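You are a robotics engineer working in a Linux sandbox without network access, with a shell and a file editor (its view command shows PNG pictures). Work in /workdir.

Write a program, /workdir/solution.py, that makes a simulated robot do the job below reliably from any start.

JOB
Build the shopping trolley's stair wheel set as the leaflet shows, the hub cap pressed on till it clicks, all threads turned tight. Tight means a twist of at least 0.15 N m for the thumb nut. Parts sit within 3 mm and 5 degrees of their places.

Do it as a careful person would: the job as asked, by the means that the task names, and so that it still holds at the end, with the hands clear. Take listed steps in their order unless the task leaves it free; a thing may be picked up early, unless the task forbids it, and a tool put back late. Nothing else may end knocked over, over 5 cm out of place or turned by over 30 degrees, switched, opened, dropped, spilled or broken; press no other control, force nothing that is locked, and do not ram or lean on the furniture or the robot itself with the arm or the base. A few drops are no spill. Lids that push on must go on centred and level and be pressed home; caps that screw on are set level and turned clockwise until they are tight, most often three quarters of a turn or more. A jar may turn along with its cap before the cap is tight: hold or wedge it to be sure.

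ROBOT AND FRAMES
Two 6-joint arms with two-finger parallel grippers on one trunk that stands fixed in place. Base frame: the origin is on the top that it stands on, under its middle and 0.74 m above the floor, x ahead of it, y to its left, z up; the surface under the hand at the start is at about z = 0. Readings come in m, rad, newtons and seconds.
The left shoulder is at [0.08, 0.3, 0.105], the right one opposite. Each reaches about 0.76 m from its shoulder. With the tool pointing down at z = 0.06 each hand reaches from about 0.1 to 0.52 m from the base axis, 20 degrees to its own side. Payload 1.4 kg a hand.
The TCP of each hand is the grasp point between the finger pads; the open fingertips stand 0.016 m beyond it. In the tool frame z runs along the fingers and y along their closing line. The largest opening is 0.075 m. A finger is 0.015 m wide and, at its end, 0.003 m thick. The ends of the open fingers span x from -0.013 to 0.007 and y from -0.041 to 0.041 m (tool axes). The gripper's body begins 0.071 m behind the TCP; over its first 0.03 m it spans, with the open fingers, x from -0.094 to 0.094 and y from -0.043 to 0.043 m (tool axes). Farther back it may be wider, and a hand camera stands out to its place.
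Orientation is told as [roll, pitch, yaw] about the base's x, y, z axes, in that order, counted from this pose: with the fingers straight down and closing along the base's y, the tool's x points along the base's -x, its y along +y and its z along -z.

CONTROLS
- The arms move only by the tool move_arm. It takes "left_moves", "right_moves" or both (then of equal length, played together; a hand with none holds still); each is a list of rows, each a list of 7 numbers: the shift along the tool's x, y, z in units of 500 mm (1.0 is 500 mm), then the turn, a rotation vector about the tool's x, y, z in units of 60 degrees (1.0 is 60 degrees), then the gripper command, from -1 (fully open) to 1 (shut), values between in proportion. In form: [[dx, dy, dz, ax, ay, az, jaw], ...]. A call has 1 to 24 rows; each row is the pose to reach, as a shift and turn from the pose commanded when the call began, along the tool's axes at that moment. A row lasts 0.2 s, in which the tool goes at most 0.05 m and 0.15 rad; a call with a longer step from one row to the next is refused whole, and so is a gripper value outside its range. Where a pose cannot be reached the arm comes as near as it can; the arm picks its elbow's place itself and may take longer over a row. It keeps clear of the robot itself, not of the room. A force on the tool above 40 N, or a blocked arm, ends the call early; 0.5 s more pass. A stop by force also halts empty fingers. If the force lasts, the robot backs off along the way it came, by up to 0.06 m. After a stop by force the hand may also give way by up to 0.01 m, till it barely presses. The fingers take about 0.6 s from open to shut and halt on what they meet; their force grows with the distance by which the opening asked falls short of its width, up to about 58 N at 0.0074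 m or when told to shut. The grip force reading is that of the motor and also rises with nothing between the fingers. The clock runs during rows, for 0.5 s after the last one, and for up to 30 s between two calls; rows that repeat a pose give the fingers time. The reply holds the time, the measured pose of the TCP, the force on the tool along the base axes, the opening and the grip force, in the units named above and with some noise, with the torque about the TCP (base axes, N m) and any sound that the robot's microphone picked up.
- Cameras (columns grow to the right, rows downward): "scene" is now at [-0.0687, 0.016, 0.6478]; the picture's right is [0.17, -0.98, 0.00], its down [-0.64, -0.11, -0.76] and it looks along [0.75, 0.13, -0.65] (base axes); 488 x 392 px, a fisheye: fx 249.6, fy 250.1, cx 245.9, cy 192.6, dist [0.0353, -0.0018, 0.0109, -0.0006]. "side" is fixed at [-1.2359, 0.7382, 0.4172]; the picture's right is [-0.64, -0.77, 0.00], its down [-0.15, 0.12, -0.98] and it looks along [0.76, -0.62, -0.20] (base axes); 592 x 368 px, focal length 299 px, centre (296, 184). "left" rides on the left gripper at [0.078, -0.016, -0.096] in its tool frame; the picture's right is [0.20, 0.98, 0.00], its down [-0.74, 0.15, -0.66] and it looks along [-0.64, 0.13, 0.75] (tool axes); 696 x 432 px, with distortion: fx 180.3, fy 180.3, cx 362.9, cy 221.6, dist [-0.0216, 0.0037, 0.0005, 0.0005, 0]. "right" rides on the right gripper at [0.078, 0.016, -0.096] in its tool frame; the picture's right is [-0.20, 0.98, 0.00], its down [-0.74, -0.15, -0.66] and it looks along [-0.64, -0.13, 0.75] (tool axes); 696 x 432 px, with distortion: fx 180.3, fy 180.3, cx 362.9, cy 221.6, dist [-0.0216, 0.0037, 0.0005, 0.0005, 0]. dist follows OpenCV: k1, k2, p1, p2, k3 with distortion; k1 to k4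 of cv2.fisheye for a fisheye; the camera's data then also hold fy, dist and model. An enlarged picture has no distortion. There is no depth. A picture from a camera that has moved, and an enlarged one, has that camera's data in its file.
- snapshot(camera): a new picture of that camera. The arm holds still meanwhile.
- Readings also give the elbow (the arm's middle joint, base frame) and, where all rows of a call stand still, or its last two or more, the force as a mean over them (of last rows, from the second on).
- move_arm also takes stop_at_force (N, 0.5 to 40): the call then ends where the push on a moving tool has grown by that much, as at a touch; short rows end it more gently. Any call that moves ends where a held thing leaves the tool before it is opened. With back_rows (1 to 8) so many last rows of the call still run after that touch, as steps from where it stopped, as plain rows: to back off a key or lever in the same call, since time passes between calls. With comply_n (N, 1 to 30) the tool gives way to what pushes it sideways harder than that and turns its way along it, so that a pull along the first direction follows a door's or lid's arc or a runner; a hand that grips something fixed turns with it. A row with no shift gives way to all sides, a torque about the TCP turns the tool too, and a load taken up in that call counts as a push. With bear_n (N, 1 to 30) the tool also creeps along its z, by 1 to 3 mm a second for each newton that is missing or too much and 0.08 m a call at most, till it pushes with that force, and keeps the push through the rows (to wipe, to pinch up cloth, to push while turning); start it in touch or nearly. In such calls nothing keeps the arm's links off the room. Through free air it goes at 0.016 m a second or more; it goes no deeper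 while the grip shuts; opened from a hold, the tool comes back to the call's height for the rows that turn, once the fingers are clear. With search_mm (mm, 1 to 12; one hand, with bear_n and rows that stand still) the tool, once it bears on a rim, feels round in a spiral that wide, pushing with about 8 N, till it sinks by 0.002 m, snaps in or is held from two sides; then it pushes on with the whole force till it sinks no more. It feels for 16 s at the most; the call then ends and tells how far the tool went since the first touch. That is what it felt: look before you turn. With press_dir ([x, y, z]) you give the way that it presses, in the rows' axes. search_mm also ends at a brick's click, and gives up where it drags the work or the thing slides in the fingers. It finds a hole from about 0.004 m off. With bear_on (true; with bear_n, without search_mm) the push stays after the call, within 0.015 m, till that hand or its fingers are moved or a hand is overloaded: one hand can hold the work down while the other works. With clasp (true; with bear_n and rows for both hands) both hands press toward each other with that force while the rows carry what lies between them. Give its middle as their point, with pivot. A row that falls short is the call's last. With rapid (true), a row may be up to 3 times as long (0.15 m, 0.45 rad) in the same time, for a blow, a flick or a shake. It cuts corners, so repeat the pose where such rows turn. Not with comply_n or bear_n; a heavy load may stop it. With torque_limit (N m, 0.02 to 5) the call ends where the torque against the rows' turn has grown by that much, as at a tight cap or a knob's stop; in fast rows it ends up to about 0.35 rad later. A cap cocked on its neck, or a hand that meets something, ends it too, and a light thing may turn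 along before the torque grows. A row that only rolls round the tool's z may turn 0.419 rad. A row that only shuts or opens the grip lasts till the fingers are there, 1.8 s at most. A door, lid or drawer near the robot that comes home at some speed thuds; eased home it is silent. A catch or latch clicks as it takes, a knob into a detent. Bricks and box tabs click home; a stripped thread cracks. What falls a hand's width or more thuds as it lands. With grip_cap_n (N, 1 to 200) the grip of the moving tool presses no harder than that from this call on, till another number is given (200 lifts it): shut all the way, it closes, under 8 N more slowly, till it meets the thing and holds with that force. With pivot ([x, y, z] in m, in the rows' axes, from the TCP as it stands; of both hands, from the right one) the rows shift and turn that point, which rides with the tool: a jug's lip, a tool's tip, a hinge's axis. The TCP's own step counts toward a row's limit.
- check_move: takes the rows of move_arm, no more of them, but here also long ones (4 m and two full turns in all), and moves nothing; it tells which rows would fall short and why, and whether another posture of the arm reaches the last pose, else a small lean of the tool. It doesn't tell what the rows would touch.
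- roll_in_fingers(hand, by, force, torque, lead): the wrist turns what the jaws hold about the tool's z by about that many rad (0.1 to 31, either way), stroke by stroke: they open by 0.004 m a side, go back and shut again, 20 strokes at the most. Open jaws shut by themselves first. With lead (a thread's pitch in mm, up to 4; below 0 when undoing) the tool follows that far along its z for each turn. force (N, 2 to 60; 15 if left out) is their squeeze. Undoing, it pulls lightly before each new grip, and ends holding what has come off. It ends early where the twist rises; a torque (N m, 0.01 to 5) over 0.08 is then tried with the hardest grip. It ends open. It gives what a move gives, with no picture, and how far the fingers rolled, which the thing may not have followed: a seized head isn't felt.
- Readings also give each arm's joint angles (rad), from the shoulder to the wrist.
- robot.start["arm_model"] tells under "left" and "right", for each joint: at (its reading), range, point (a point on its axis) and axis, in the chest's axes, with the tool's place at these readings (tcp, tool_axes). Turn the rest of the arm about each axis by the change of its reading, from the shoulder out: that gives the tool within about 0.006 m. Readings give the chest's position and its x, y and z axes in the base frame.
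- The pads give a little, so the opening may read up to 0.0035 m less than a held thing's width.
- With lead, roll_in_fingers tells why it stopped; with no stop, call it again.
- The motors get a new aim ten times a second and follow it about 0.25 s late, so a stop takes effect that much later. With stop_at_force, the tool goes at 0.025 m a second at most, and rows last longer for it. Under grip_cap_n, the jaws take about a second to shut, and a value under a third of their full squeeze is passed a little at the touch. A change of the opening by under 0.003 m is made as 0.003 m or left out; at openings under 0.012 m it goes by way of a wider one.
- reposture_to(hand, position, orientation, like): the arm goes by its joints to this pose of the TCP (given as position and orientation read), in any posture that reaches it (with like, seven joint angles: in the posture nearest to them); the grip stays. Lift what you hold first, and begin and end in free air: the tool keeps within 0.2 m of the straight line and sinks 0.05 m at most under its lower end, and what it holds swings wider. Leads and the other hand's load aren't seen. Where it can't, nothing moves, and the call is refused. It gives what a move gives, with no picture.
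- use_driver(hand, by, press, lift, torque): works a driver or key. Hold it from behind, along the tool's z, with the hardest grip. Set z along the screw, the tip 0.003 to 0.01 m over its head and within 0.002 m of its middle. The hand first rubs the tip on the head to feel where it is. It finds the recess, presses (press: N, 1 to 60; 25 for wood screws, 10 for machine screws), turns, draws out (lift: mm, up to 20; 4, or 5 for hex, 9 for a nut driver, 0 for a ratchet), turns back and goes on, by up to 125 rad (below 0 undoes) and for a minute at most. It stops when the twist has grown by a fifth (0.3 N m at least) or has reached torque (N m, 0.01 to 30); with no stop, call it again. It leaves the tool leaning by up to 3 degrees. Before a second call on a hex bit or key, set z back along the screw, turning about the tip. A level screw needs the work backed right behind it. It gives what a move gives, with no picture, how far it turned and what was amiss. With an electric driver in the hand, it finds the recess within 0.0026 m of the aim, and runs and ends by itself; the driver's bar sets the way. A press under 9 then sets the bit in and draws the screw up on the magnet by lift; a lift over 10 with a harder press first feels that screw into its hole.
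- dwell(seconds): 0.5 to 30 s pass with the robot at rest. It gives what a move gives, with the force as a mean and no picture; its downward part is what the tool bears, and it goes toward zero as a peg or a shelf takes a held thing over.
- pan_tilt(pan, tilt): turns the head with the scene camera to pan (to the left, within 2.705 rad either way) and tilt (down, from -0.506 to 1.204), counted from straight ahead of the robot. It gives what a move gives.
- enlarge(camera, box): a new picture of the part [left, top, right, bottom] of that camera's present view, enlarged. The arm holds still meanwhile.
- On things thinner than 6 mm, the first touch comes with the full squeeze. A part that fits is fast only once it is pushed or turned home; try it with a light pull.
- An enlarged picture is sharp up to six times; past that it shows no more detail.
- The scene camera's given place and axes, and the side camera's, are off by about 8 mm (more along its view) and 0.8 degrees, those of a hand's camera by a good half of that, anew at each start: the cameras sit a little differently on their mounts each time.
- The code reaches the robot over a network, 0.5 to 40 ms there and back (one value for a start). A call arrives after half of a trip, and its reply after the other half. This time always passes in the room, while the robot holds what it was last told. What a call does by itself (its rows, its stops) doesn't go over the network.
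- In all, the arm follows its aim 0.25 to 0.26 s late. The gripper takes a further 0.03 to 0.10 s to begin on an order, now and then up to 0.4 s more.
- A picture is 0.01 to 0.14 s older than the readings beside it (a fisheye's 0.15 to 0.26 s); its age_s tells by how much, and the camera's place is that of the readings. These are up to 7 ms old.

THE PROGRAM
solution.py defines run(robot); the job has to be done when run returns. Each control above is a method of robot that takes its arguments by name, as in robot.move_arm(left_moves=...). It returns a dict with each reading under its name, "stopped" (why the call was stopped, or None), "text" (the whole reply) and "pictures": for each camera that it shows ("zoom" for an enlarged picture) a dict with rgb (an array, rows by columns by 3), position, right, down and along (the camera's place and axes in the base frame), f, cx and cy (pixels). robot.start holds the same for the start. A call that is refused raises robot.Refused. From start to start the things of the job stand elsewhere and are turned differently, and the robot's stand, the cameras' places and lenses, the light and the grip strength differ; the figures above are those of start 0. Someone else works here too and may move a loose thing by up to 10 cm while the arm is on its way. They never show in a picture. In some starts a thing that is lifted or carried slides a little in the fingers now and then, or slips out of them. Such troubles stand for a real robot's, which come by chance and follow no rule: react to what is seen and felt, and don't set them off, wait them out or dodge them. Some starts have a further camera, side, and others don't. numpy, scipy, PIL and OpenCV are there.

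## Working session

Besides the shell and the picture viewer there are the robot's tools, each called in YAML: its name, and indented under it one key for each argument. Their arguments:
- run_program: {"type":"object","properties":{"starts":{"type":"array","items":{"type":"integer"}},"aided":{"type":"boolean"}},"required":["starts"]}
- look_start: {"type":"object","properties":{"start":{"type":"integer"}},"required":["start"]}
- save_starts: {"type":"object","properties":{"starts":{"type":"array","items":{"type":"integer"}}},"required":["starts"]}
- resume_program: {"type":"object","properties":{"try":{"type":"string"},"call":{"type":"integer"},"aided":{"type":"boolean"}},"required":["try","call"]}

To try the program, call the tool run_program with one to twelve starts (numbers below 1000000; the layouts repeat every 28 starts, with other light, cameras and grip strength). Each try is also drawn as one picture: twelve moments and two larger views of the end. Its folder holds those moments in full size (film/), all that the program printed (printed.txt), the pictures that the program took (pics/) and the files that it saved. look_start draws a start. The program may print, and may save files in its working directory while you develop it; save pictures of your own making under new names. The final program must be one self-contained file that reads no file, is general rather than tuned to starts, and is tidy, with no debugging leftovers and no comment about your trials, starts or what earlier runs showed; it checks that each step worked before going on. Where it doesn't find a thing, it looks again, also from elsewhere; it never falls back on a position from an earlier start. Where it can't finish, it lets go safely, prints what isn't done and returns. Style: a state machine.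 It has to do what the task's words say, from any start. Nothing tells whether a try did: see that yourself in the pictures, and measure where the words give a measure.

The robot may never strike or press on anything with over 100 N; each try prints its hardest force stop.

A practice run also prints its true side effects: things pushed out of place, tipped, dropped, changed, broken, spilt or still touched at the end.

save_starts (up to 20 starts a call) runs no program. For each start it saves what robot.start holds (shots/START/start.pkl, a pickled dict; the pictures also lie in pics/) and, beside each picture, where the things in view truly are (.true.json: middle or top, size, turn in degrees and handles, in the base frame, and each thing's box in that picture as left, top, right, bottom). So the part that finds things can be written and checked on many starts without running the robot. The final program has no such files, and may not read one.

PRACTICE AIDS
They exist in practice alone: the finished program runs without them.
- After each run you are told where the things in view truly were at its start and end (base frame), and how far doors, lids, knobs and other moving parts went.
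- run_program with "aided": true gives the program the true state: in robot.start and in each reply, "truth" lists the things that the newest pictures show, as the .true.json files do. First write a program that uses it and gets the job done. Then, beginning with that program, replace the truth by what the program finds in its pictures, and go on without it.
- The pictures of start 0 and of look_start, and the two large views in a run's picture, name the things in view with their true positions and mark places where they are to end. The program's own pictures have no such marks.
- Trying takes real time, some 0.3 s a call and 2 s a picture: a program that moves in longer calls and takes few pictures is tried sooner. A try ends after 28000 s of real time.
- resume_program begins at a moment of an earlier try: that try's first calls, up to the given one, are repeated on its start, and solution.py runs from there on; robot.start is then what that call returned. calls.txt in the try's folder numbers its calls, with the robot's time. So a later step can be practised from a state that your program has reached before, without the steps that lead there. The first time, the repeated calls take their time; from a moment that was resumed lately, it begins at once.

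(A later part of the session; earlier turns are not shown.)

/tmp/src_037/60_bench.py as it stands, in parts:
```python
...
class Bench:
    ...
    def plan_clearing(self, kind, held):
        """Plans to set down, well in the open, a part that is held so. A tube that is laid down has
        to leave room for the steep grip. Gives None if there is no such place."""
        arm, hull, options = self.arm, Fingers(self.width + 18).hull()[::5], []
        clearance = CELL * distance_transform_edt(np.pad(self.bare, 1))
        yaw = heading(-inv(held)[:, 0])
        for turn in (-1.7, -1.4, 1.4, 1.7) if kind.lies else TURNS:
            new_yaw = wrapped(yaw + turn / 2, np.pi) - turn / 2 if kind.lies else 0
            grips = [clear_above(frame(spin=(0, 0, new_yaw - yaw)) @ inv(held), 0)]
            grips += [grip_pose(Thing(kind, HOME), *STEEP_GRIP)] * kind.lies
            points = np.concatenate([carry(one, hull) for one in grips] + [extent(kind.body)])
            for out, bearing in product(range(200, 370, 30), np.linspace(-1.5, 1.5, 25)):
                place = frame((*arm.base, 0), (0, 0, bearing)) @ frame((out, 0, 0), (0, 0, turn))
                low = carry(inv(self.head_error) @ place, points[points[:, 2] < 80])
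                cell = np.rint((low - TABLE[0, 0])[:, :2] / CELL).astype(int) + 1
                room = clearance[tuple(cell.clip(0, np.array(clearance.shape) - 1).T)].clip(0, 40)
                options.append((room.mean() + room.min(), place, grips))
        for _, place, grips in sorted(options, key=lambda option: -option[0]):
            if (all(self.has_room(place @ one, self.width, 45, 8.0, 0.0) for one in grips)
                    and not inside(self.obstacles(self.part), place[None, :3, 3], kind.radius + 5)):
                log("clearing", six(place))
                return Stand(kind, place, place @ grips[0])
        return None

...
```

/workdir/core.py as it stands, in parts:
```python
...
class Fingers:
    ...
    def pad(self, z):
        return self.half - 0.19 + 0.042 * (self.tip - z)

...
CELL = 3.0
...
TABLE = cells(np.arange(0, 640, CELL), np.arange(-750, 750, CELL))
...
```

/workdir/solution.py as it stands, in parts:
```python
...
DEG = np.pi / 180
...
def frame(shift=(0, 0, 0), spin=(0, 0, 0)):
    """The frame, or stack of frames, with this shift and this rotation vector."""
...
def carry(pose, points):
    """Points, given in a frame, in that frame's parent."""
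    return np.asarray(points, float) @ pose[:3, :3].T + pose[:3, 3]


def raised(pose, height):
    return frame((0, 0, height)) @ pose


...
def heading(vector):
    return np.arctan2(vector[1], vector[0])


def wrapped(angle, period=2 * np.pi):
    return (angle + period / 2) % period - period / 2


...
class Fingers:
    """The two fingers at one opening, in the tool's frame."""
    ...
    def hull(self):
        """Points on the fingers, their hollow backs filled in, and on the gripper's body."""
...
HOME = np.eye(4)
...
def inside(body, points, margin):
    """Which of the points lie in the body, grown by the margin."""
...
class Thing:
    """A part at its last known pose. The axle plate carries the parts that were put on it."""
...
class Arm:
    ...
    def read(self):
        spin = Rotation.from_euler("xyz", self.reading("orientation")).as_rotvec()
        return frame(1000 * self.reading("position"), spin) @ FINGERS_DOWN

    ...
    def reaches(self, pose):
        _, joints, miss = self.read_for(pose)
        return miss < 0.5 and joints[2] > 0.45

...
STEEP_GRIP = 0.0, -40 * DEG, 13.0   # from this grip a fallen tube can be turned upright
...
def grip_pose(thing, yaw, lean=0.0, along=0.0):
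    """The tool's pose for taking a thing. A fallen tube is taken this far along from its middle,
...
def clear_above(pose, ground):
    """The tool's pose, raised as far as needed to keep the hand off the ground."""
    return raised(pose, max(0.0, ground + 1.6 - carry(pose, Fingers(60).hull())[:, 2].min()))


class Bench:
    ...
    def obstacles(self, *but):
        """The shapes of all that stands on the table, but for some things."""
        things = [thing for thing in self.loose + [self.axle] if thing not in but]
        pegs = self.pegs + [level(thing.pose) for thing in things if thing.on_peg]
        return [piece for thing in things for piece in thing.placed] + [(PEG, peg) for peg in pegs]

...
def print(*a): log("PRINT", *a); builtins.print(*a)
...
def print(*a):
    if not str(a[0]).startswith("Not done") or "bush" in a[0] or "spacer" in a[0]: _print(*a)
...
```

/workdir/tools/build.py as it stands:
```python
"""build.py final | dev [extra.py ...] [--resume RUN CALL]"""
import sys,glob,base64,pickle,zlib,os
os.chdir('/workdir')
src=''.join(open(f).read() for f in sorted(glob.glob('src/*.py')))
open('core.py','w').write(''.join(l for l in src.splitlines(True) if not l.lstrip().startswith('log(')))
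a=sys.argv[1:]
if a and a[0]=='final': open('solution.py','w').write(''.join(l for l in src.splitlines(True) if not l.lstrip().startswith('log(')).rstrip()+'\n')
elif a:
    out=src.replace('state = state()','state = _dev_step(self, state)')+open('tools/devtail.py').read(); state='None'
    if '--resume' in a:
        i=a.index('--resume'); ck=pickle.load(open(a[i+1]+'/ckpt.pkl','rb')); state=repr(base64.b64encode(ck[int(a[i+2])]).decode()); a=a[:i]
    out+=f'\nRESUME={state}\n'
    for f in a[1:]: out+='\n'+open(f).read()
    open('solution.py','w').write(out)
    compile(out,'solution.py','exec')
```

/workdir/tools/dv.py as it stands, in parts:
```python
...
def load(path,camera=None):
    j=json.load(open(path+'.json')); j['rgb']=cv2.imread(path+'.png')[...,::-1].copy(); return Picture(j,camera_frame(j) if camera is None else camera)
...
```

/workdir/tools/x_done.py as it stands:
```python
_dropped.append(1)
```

```bash
cd /workdir; mkdir -p /tmp/t151 && cd /tmp/t151 && cat > t.py <<'EOF'
import pickle, sys, collections
src=open('/workdir/runs/037_start151/solution.py').read()
G={'__name__':'sol'}
import types
m=types.ModuleType('<run_path>'); sys.modules['<run_path>']=m; m.__dict__['__name__']='<run_path>'
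exec(compile(src,'sol','exec'), m.__dict__)
G=m.__dict__
ck=pickle.load(open('/workdir/runs/037_start151/ckpt.pkl','rb'))
class R:
    Refused=Exception
    start={}
    def check_move(s,**k): return {"text":"every row"}
job,name,n=G['_loads'](ck[302],G['_Proxy'](R()))
print(name,n)
globals().update({k:v for k,v in G.items() if not k.startswith('__') and k!='print'})
arm=job.arm
print(arm.limits, arm.error[:9]/DEG, arm.joints)
kind=job.part.kind; held=job.held
cnt=collections.Counter()
yaw = heading(-inv(held)[:, 0])
for turn in (-1.7,-1.4,-1.1,1.1,1.4,1.7):
    new_yaw = wrapped(yaw + turn / 2, np.pi) - turn / 2
    grips = [clear_above(frame(spin=(0, 0, new_yaw - yaw)) @ inv(held), 0), grip_pose(Thing(kind, HOME), *STEEP_GRIP)]
    for out,bearing in product(range(200,370,30),np.linspace(-1.5,1.5,7)):
        place = frame((*arm.base, 0), (0, 0, bearing)) @ frame((out, 0, 0), (0, 0, turn))
        for i,g in enumerate(grips):
            pose=place@g
            hand = carry(pose, Fingers(job.width + 18).hull())
            why=('low' if hand[:,2].min()<1.5 else 'inside' if inside(job.obstacles(job.part),hand,8).any() else 'reach' if not arm.reaches(pose) else 'reach_up' if not arm.reaches(raised(pose,45)) else 'ok')
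            cnt[turn,round(new_yaw,2),i,why]+=1
for k in sorted(cnt): print(k,cnt[k])
EOF
python3 t.py 2>&1 | tail -50
```

```text
stand_up 302
[[-2.58 -1.54  0.03 -1.54  0.03 -2.06]
 [ 3.02  2.06  3.05  1.54  3.11  2.06]] [-0.81  0.12  0.25 -4.79 -1.01  4.89 -0.01 -0.36  0.11] [ 0.79  0.16  1.98  1.1   1.58 -0.56]
(-1.7, np.float64(0.0), 0, 'inside') 20
(-1.7, np.float64(0.0), 0, 'ok') 22
(-1.7, np.float64(0.0), 1, 'inside') 35
(-1.7, np.float64(0.0), 1, 'ok') 7
(-1.4, np.float64(0.0), 0, 'inside') 21
(-1.4, np.float64(0.0), 0, 'ok') 21
(-1.4, np.float64(0.0), 1, 'inside') 35
(-1.4, np.float64(0.0), 1, 'ok') 5
(-1.4, np.float64(0.0), 1, 'reach_up') 2
(-1.1, np.float64(0.0), 0, 'inside') 20
(-1.1, np.float64(0.0), 0, 'ok') 22
(-1.1, np.float64(0.0), 1, 'inside') 33
(-1.1, np.float64(0.0), 1, 'ok') 1
(-1.1, np.float64(0.0), 1, 'reach') 5
(-1.1, np.float64(0.0), 1, 'reach_up') 3
(1.1, np.float64(0.0), 0, 'inside') 22
(1.1, np.float64(0.0), 0, 'ok') 20
(1.1, np.float64(0.0), 1, 'inside') 34
(1.1, np.float64(0.0), 1, 'ok') 1
(1.1, np.float64(0.0), 1, 'reach') 4
(1.1, np.float64(0.0), 1, 'reach_up') 3
(1.4, np.float64(0.0), 0, 'inside') 21
(1.4, np.float64(0.0), 0, 'ok') 21
(1.4, np.float64(0.0), 1, 'inside') 34
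(1.4, np.float64(0.0), 1, 'ok') 6
(1.4, np.float64(0.0), 1, 'reach_up') 2
(1.7, np.float64(0.0), 0, 'inside') 20
(1.7, np.float64(0.0), 0, 'ok') 22
(1.7, np.float64(0.0), 1, 'inside') 35
(1.7, np.float64(0.0), 1, 'ok') 7
```

```bash
cd /tmp/t151 && python3 - <<'EOF' 2>&1 | tail -70
s=open('t.py').read()
exec(s[:s.index('for turn in (-1.7')])
print([(t.kind.name[:6],t.pose[:2,3].round().tolist()) for t in job.loose+[job.axle]], arm.base)
clearance = CELL * distance_transform_edt(np.pad(job.bare, 1))
hull=Fingers(job.width + 18).hull()
for margin in (8,3):
  print('margin',margin)
  for turn in (-1.9,-1.7,-1.4,1.4,1.7,1.9):
    g=grip_pose(Thing(kind, HOME), *STEEP_GRIP)
    ok=[]
    for out,bearing in product(range(200,450,30),np.linspace(-1.9,1.9,31)):
        place = frame((*arm.base, 0), (0, 0, bearing)) @ frame((out, 0, 0), (0, 0, turn))
        pose=place@g
        hand = carry(pose, hull)
        if not inside(job.obstacles(job.part),hand,margin).any() and arm.reaches(pose) and arm.reaches(raised(pose,45)):
            low = carry(inv(job.head_error), hand[hand[:, 2] < 80])
            cell = np.rint((low - TABLE[0, 0])[:, :2] / CELL).astype(int) + 1
            room = clearance[tuple(cell.clip(0, np.array(clearance.shape) - 1).T)].clip(0, 40)
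            ok.append((*place[:2,3].round().astype(int).tolist(), int(room.mean()), int(room.min())))
    print(turn,len(ok),sorted(ok,key=lambda o:-o[2]-o[3])[:9])
EOF
```

```text
stand_up 302
[[-2.58 -1.54  0.03 -1.54  0.03 -2.06]
 [ 3.02  2.06  3.05  1.54  3.11  2.06]] [-0.81  0.12  0.25 -4.79 -1.01  4.89 -0.01 -0.36  0.11] [ 0.79  0.16  1.98  1.1   1.58 -0.56]
[('outer ', [360.0, 158.0]), ('wheel', [208.0, 470.0]), ('wheel', [418.0, 568.0]), ('hub ca', [232.0, -41.0]), ('thumb ', [448.0, 264.0]), ('thumb ', [298.0, 508.0]), ('thumb ', [356.0, 350.0]), ('wheel', [196.0, 602.0]), ('fallen', [258.0, 133.0]), ('axle p', [257.0, 303.0])] [ 60. 300.]
margin 8
-1.9 92 [(445, 86, 40, 40), (244, -100, 39, 30), (418, 101, 39, 21), (469, 137, 36, 12), (418, 499, 37, 10), (366, 525, 36, 9), (415, 40, 39, 0), (390, 57, 38, 0), (192, -120, 38, 0)]
-1.7 97 [(445, 86, 40, 40), (418, 101, 39, 30), (415, 40, 39, 27), (469, 137, 38, 22), (342, 507, 38, 10), (392, 116, 35, 10), (392, 484, 39, 6), (293, -73, 36, 9), (366, 525, 35, 8)]
-1.4 43 [(318, 489, 38, 16), (194, 9, 33, 3), (144, 118, 34, 0), (156, 91, 32, 0), (169, 64, 31, 0), (156, -5, 31, 0), (120, 109, 28, 0), (129, 81, 26, 0), (147, 23, 26, 0)]
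1.4 47 [(20, 104, 29, 0), (36, -19, 24, 0), (40, 41, 23, 0), (14, 75, 20, 0), (38, 11, 20, 0), (-5, 111, 17, 0), (95, 497, 17, 0), (182, 495, 16, 0), (101, 526, 16, 0)]
1.7 102 [(293, -73, 40, 40), (338, -41, 39, 30), (277, -48, 39, 27), (440, 300, 38, 24), (82, -139, 39, 20), (244, -100, 37, 18), (261, -22, 37, 15), (29, -109, 37, 15), (27, -139, 35, 12)]
1.9 95 [(293, -73, 40, 40), (277, -48, 38, 16), (29, -109, 36, 12), (440, 300, 38, 9), (27, -139, 36, 9), (338, -41, 39, 6), (437, 348, 38, 6), (244, -100, 35, 8), (82, -139, 39, 0)]
margin 3
-1.9 101 [(445, 86, 40, 40), (244, -100, 39, 30), (418, 101, 39, 21), (469, 137, 36, 12), (418, 499, 37, 10), (392, 484, 38, 8), (366, 525, 36, 9), (415, 40, 39, 0), (390, 57, 38, 0)]
-1.7 110 [(445, 86, 40, 40), (418, 101, 39, 30), (415, 40, 39, 27), (469, 137, 38, 22), (379, -3, 39, 13), (342, 507, 38, 10), (392, 116, 35, 10), (392, 484, 39, 6), (293, -73, 36, 9)]
-1.4 46 [(318, 489, 38, 16), (194, 9, 33, 3), (144, 118, 34, 0), (166, 130, 32, 0), (156, 91, 32, 0), (169, 64, 31, 0), (156, -5, 31, 0), (181, 36, 30, 0), (120, 109, 28, 0)]
1.4 51 [(370, 220, 33, 0), (20, 104, 29, 0), (288, 329, 29, 0), (318, 333, 29, 0), (36, -19, 24, 0), (40, 41, 23, 0), (14, 75, 20, 0), (38, 11, 20, 0), (-5, 111, 17, 0)]
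1.7 110 [(293, -73, 40, 40), (338, -41, 39, 30), (277, -48, 39, 27), (440, 300, 38, 24), (82, -139, 39, 20), (244, -100, 37, 18), (261, -22, 37, 15), (29, -109, 37, 15), (27, -139, 35, 12)]
1.9 103 [(293, -73, 40, 40), (277, -48, 38, 16), (29, -109, 36, 12), (440, 300, 38, 9), (27, -139, 36, 9), (338, -41, 39, 6), (437, 348, 38, 6), (244, -100, 35, 8), (82, -139, 39, 0)]
```

View /workdir/runs/037_start151/film.png

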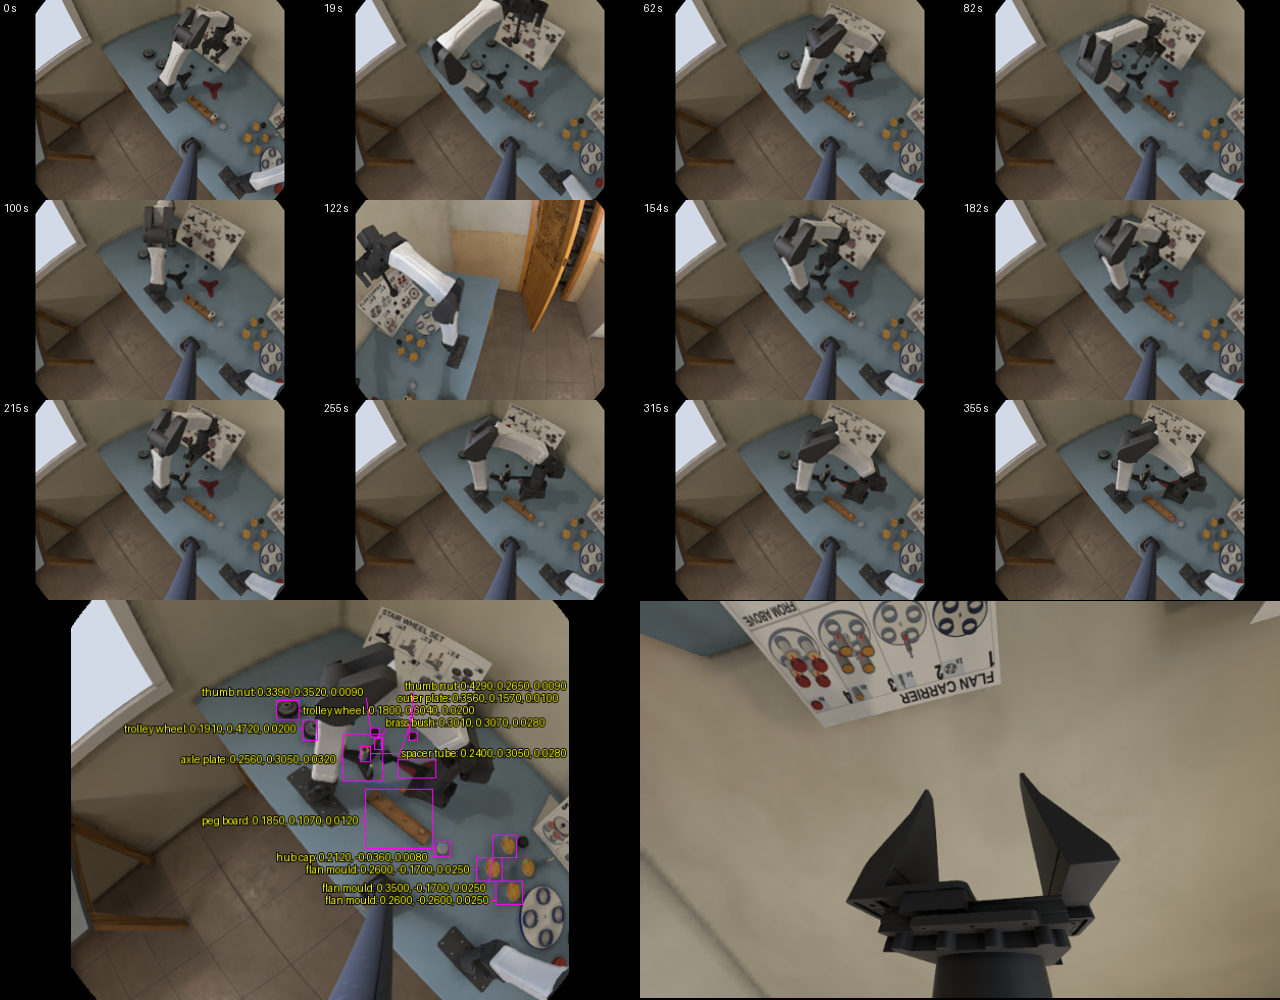

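```bash
cd /workdir; python3 - <<'EOF'
import re
p='src/60_bench.py'; s=open(p).read()
s=s.replace("product(range(200, 370, 30), np.linspace(-1.5, 1.5, 25))","product(range(200, 450, 30), np.linspace(-1.5, 1.5, 25))")
s=s.replace("options.append((room.mean() + room.min(), place, grips))","options.append((room.mean() + room.min() - max(out - 350, 0) / 5, place, grips))")
s=s.replace("for one in grips)\n                    and not inside","for one in grips[::-1])\n                    and not inside")
open(p,'w').write(s)
EOF
diff src/60_bench.py /tmp/src_037/60_bench.py; python3 tools/build.py final; python3 tools/lint.py solution.py; python3 tools/build.py dev tools/x_drop1.py tools/x_done.py --resume runs/037_start151 302
```

```text
273c273
<             for out, bearing in product(range(200, 450, 30), np.linspace(-1.5, 1.5, 25)):
---
>             for out, bearing in product(range(200, 370, 30), np.linspace(-1.5, 1.5, 25)):
278c278
<                 options.append((room.mean() + room.min() - max(out - 350, 0) / 5, place, grips))
---
>                 options.append((room.mean() + room.min(), place, grips))
280c280
<             if (all(self.has_room(place @ one, self.width, 45, 8.0, 0.0) for one in grips[::-1])
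---
>             if (all(self.has_room(place @ one, self.width, 45, 8.0, 0.0) for one in grips)
unused []
undefined []
attr set never read ['__doc__']
local unused edges {'eye'}
long []
```

resume_program:
  try: "037_start151"
  call: 302
  aided: true

```text
start 151: the program ran to its end; ended at 402 s after 77 calls; force stops 0; side effects: none; picture: runs/038_start151/film.png
truly, at the start (base frame, m): axle plate middle [0.244, 0.32, 0.032], turned -89.0 degrees; spacer tube middle [0.196, 0.035, 0.033], turned -172.0 degrees; brass bush middle [0.175, 0.184, 0.033], turned -172.0 degrees; trolley wheel middle [0.191, 0.472, 0.02], turned -159.0 degrees; brass bush middle [0.181, 0.136, 0.033], turned -172.0 degrees; trolley wheel middle [0.18, 0.604, 0.02], turned 159.0 degrees; brass bush middle [0.188, 0.089, 0.033], turned -172.0 degrees; trolley wheel middle [0.401, 0.569, 0.02], turned -168.0 degrees; outer plate middle [0.356, 0.157, 0.01], turned -100.0 degrees; thumb nut middle [0.282, 0.509, 0.009], turned 154.0 degrees; thumb nut middle [0.429, 0.265, 0.009], turned 162.0 degrees; thumb nut middle [0.339, 0.352, 0.009], turned 152.0 degrees; hub cap middle [0.212, -0.036, 0.008], turned -178.0 degrees; centre post middle [0.42, -0.305, 0.04], turned 180.0 degrees; flan mould middle [0.35, -0.26, 0.025], turned 180.0 degrees; carrying knob middle [0.43, -0.22, 0.011], turned -180.0 degrees
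truly, at the end (base frame, m): axle plate middle [0.255, 0.305, 0.032], turned -88.0 degrees; spacer tube middle [0.24, 0.305, 0.028], turned -109.0 degrees; trolley wheel middle [0.191, 0.472, 0.02], turned -159.0 degrees; brass bush middle [0.211, 0.252, 0.028], turned -53.0 degrees; trolley wheel middle [0.18, 0.604, 0.02], turned 159.0 degrees; brass bush middle [0.209, 0.356, 0.028], turned -99.0 degrees; trolley wheel middle [0.401, 0.569, 0.02], turned -168.0 degrees; outer plate middle [0.356, 0.157, 0.01], turned -100.0 degrees; thumb nut middle [0.282, 0.509, 0.009], turned 154.0 degrees; thumb nut middle [0.429, 0.265, 0.009], turned 162.0 degrees; thumb nut middle [0.339, 0.352, 0.009], turned 152.0 degrees; hub cap middle [0.212, -0.036, 0.008], turned -178.0 degrees; peg board middle [0.185, 0.107, 0.012], turned -82.0 degrees; leaflet middle [0.578, 0.404, 0.133], turned -85.0 degrees; centre post middle [0.42, -0.305, 0.04], turned 180.0 degrees; flan mould middle [0.35, -0.26, 0.025], turned 180.0 degrees
```

```bash
cd /workdir; grep -E "STATE|PRINT|SITS|clearing|set down|DEV" runs/038_start151/dev.txt | cut -c1-130; python3 tools/build.py final; python3 tools/lint.py solution.py; wc -l solution.py; grep -n "log(\|truth\|DEV\|open(" solution.py; rm -rf /tmp/src_039; cp -r src /tmp/src_039; cp solution.py tools/solution_039.py
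```

```text
[302 0s] STATE stand_up fallen brass bush
[304 0s] clearing [ 416.82   42.56    0.     -0.     -0.   -133.21]
[311 326s] set down [  0.12   0.37   2.15  -0.19  -0.15 180.  ] push 0.7
[313 329s] STATE choose fallen brass bush
[313 329s] STATE approach fallen brass bush
[318 334s] STATE grasp fallen brass bush
[324 341s] STATE bring fallen brass bush
[324 341s] STATE stand_up fallen brass bush
[325 341s] clearing [446.14  89.05   0.     0.     0.    40.11]
[336 360s] set down [ 0.72 -1.04 -0.72 -0.46 -0.08  0.53] push 1.9
[338 363s] STATE choose brass bush
[338 363s] STATE approach brass bush
[344 369s] STATE grasp brass bush
[351 377s] STATE bring brass bush
[356 381s] STATE align brass bush
[361 384s] STATE enter brass bush
[364 387s] STATE push_home brass bush
[376 400s] STATE release brass bush
[378 402s] STATE inspect brass bush
[379 402s] SITS brass bush [-0.19  0.19  0.63 -0.06  0.18  0.  ] T(18,-2,1.0|z7 y37)
[379 402s] STATE choose brass bush
[379 402s] DEV STOP
unused []
undefined []
attr set never read ['__doc__']
local unused edges {'eye'}
long []
1984 solution.py
439:        shade = np.log(cv2.GaussianBlur(self.rgb, (0, 0), max(0.5, blur / 3)) + 25)
603:    shade = np.log(cv2.GaussianBlur(picture.rgb, (0, 0), 1.0) + 6)
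```

```bash
cd /workdir; cat src/10_head.py src/25_things.py
```

```text
"""Builds the shopping trolley's stair wheel set.

The leaflet's order: spacer tube, three bushes, three wheels, outer plate, three thumb nuts and the
hub cap, all onto the axle plate.

The head camera finds the parts. A hand's camera then calibrates its arm on them and measures, by
fitting edge models, both the part in the fingers and the place that it goes to. One arm does the
work. The other holds the set down while the nuts are tightened.

Lengths are in mm and angles in rad. A frame is a 4 x 4 matrix.
"""
from collections import namedtuple
from dataclasses import dataclass, field
from itertools import islice, product

import cv2
import numpy as np
from numpy.linalg import inv, norm
from scipy.ndimage import distance_transform_edt, gaussian_filter1d, maximum_filter, median_filter
from scipy.optimize import least_squares
from scipy.spatial import KDTree
from scipy.spatial.transform import Rotation

DEG = np.pi / 180
THIRD = 2 * np.pi / 3


class Trouble(Exception):
    """A step did not work out."""


# ---------------------------------------------------------------------------------------------
# Frames
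# ---------------------------------------------------------------------------------------------

def frame(shift=(0, 0, 0), spin=(0, 0, 0)):
    """The frame, or stack of frames, with this shift and this rotation vector."""
    shift, spin = np.broadcast_arrays(np.array(shift, float), np.array(spin, float))
    result = np.tile(np.eye(4), shift.shape[:-1] + (1, 1))
    result[..., :3, :3] = Rotation.from_rotvec(spin.copy()).as_matrix()
    result[..., :3, 3] = shift
    return result


def offset(step):
    """The frame of six numbers: shift and rotation vector."""
    step = np.asarray(step, float)
    return frame(step[..., :3], step[..., 3:])


def offset_of(pose):
    return np.r_[pose[:3, 3], Rotation.from_matrix(pose[:3, :3]).as_rotvec()]


def carry(pose, points):
    """Points, given in a frame, in that frame's parent."""
    return np.asarray(points, float) @ pose[:3, :3].T + pose[:3, 3]


def raised(pose, height):
    return frame((0, 0, height)) @ pose


def between(start, end, share):
    """The frame that lies this share of the straight way from start to end."""
    return start @ offset(share * offset_of(inv(start) @ end))


def heading(vector):
    return np.arctan2(vector[1], vector[0])


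def wrapped(angle, period=2 * np.pi):
    return (angle + period / 2) % period - period / 2


def tilt_of(pose):
    return np.arccos(np.clip(pose[2, 2], -1, 1))


def level(pose, height=0.0):
    """The pose set upright at this height."""
    return frame((pose[0, 3], pose[1, 3], height), (0, 0, heading(pose[:, 0])))


def apart(one, other):
    """The distance of two frames, seen from above."""
    return norm(one[:2, 3] - other[:2, 3])


FINGERS_DOWN = frame(spin=(0, np.pi, 0))


def tool_pose(place, yaw, lean=0.0):
    """The tool pointing down, its camera looking toward yaw, its fingers leaning that way."""
    return frame(place, (0, 0, yaw)) @ frame(spin=(0, -lean, 0)) @ FINGERS_DOWN


# ---------------------------------------------------------------------------------------------
# The parts of the kit
# ---------------------------------------------------------------------------------------------

# Colours against the table's, as logarithms: lightness, red to green and blue to green; then how
# far each may differ.
BARE = (-0.2, 0.0, 0.0), (0.5, 0.06, 0.06)
BLACK = (-1.08, 0.15, -0.1), (0.35, 0.14, 0.14)
DARK = (-0.75, 0.13, -0.08), (0.7, 0.07, 0.08)
GREY = (0.12, 0.12, -0.07), (0.4, 0.06, 0.06)
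WHITE = (0.2, 0.15, -0.11), (0.5, 0.08, 0.08)
RED = (-0.79, 0.89, -0.02), (0.5, 0.25, 0.25)
BRASS = (-0.66, 0.49, -0.97), (0.5, 0.22, 0.3)
GLEAMING_BRASS = (-0.3, 0.45, -0.95), (0.8, 0.22, 0.35)


@dataclass(eq=False)
class Kind:
    """A sort of part. Its own frame lies in the middle of its foot."""
    name: str
    colour: tuple
    body: list
    seats: list         # where such parts belong, in the axle plate's frame
    entry: float = 0.0  # the height at which the foot meets what it is put on
    width: float = 0.0  # where the fingers take it
    tips: float = 0.0   # the height of the fingertips above its foot then
    stand: float = 0.0  # the height of its foot as the kit is laid out
    round: bool = True
    standing: "Kind" = None     # for a tube that lies on its side: what it is when it stands

    def __post_init__(self):
        self.lies = self.standing is not None
        self.standing = self.standing or self
        self.height = extent(self.body)[:, 2].max()
        self.radius = norm(extent(self.body[:1])[:, :2], axis=1).max()


def fallen(kind, colour):
    """A tube that lies along the x axis of its frame, its foot toward -x."""
    place = frame((-kind.height / 2, 0, kind.radius), (0, np.pi / 2, 0))
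    return Kind(f"fallen {kind.name}", colour, placed(kind.body, place), kind.seats,
                width=kind.width, round=False, standing=kind)


def on_pins(height):
    return [raised(axle, height) for axle in AXLES]


AXLE_PLATE = Kind("axle plate", BLACK,
                  [(Star(), HOME), (SPIGOT, HOME)] + [(PIN, axle) for axle in AXLES], [HOME],
                  width=16, tips=9, round=False)
SPACER_TUBE = Kind("spacer tube", WHITE, [(SPACER, HOME)], [raised(HOME, 7)], 19, 24, 24, stand=12)
BRASS_BUSH = Kind("brass bush", BRASS, [(BUSH, HOME)], on_pins(7), 64, 14, 26, stand=12)
TROLLEY_WHEEL = Kind("wheel", DARK, [(WHEEL, HOME)], on_pins(7), 49, 26, 31.5)
OUTER_PLATE = Kind("outer plate", RED, [(Star(4.4), HOME), (BOSS, HOME)], [raised(HOME, 49)], 64,
                   26, 9, round=False)
THUMB_NUT = Kind("thumb nut", BLACK, [(NUT, HOME)], on_pins(56), 64, 26, 5.5)
HUB_CAP = Kind("hub cap", GREY, [(CAP, HOME)], [raised(HOME, 56)], 68, 34, 5)
LEAFLET = [AXLE_PLATE, SPACER_TUBE, BRASS_BUSH, TROLLEY_WHEEL, OUTER_PLATE, THUMB_NUT, HUB_CAP]
FALLEN_SPACER, FALLEN_BUSH = fallen(SPACER_TUBE, WHITE), fallen(BRASS_BUSH, GLEAMING_BRASS)


@dataclass(eq=False)
class Thing:
    """A part at its last known pose. The axle plate carries the parts that were put on it."""
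    kind: Kind
    pose: np.ndarray
    carried: list = field(default_factory=list)
    turned: float = 0.0     # how far a nut has been turned on its pin
    caught: bool = False
    tight: bool = False
    laid: bool = False      # whether a fallen tube has been laid ready for standing it up

    @property
    def body(self):
        return self.kind.body + [piece for part in self.carried for piece in part.placed]

    @property
    def firm_body(self):
        """The body for fine measuring. Wheels have play and nuts run down, so once the outer plate
        is on, only the plates count."""
        if not any(part.kind is OUTER_PLATE for part in self.carried):
            return self.body
        return self.kind.body + [(shape if part.kind is OUTER_PLATE else shape.blank(), place)
                                 for part in self.carried for shape, place in part.placed]

    @property
    def placed(self):
        return placed(self.body, self.pose)

    @property
    def on_peg(self):
        return self.kind.stand > 0 and self.pose[2, 3] > 6


def overlap(one, other):
    """Whether two things are too near each other to be both real."""
    if one.kind.lies and other.kind.stand and other.kind is not one.kind.standing:
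        return False
    small, large = sorted(Star.waist if thing.kind is OUTER_PLATE else thing.kind.radius
                          for thing in (one, other))
    return apart(one.pose, other.pose) < max(25, large + small / 2)
```

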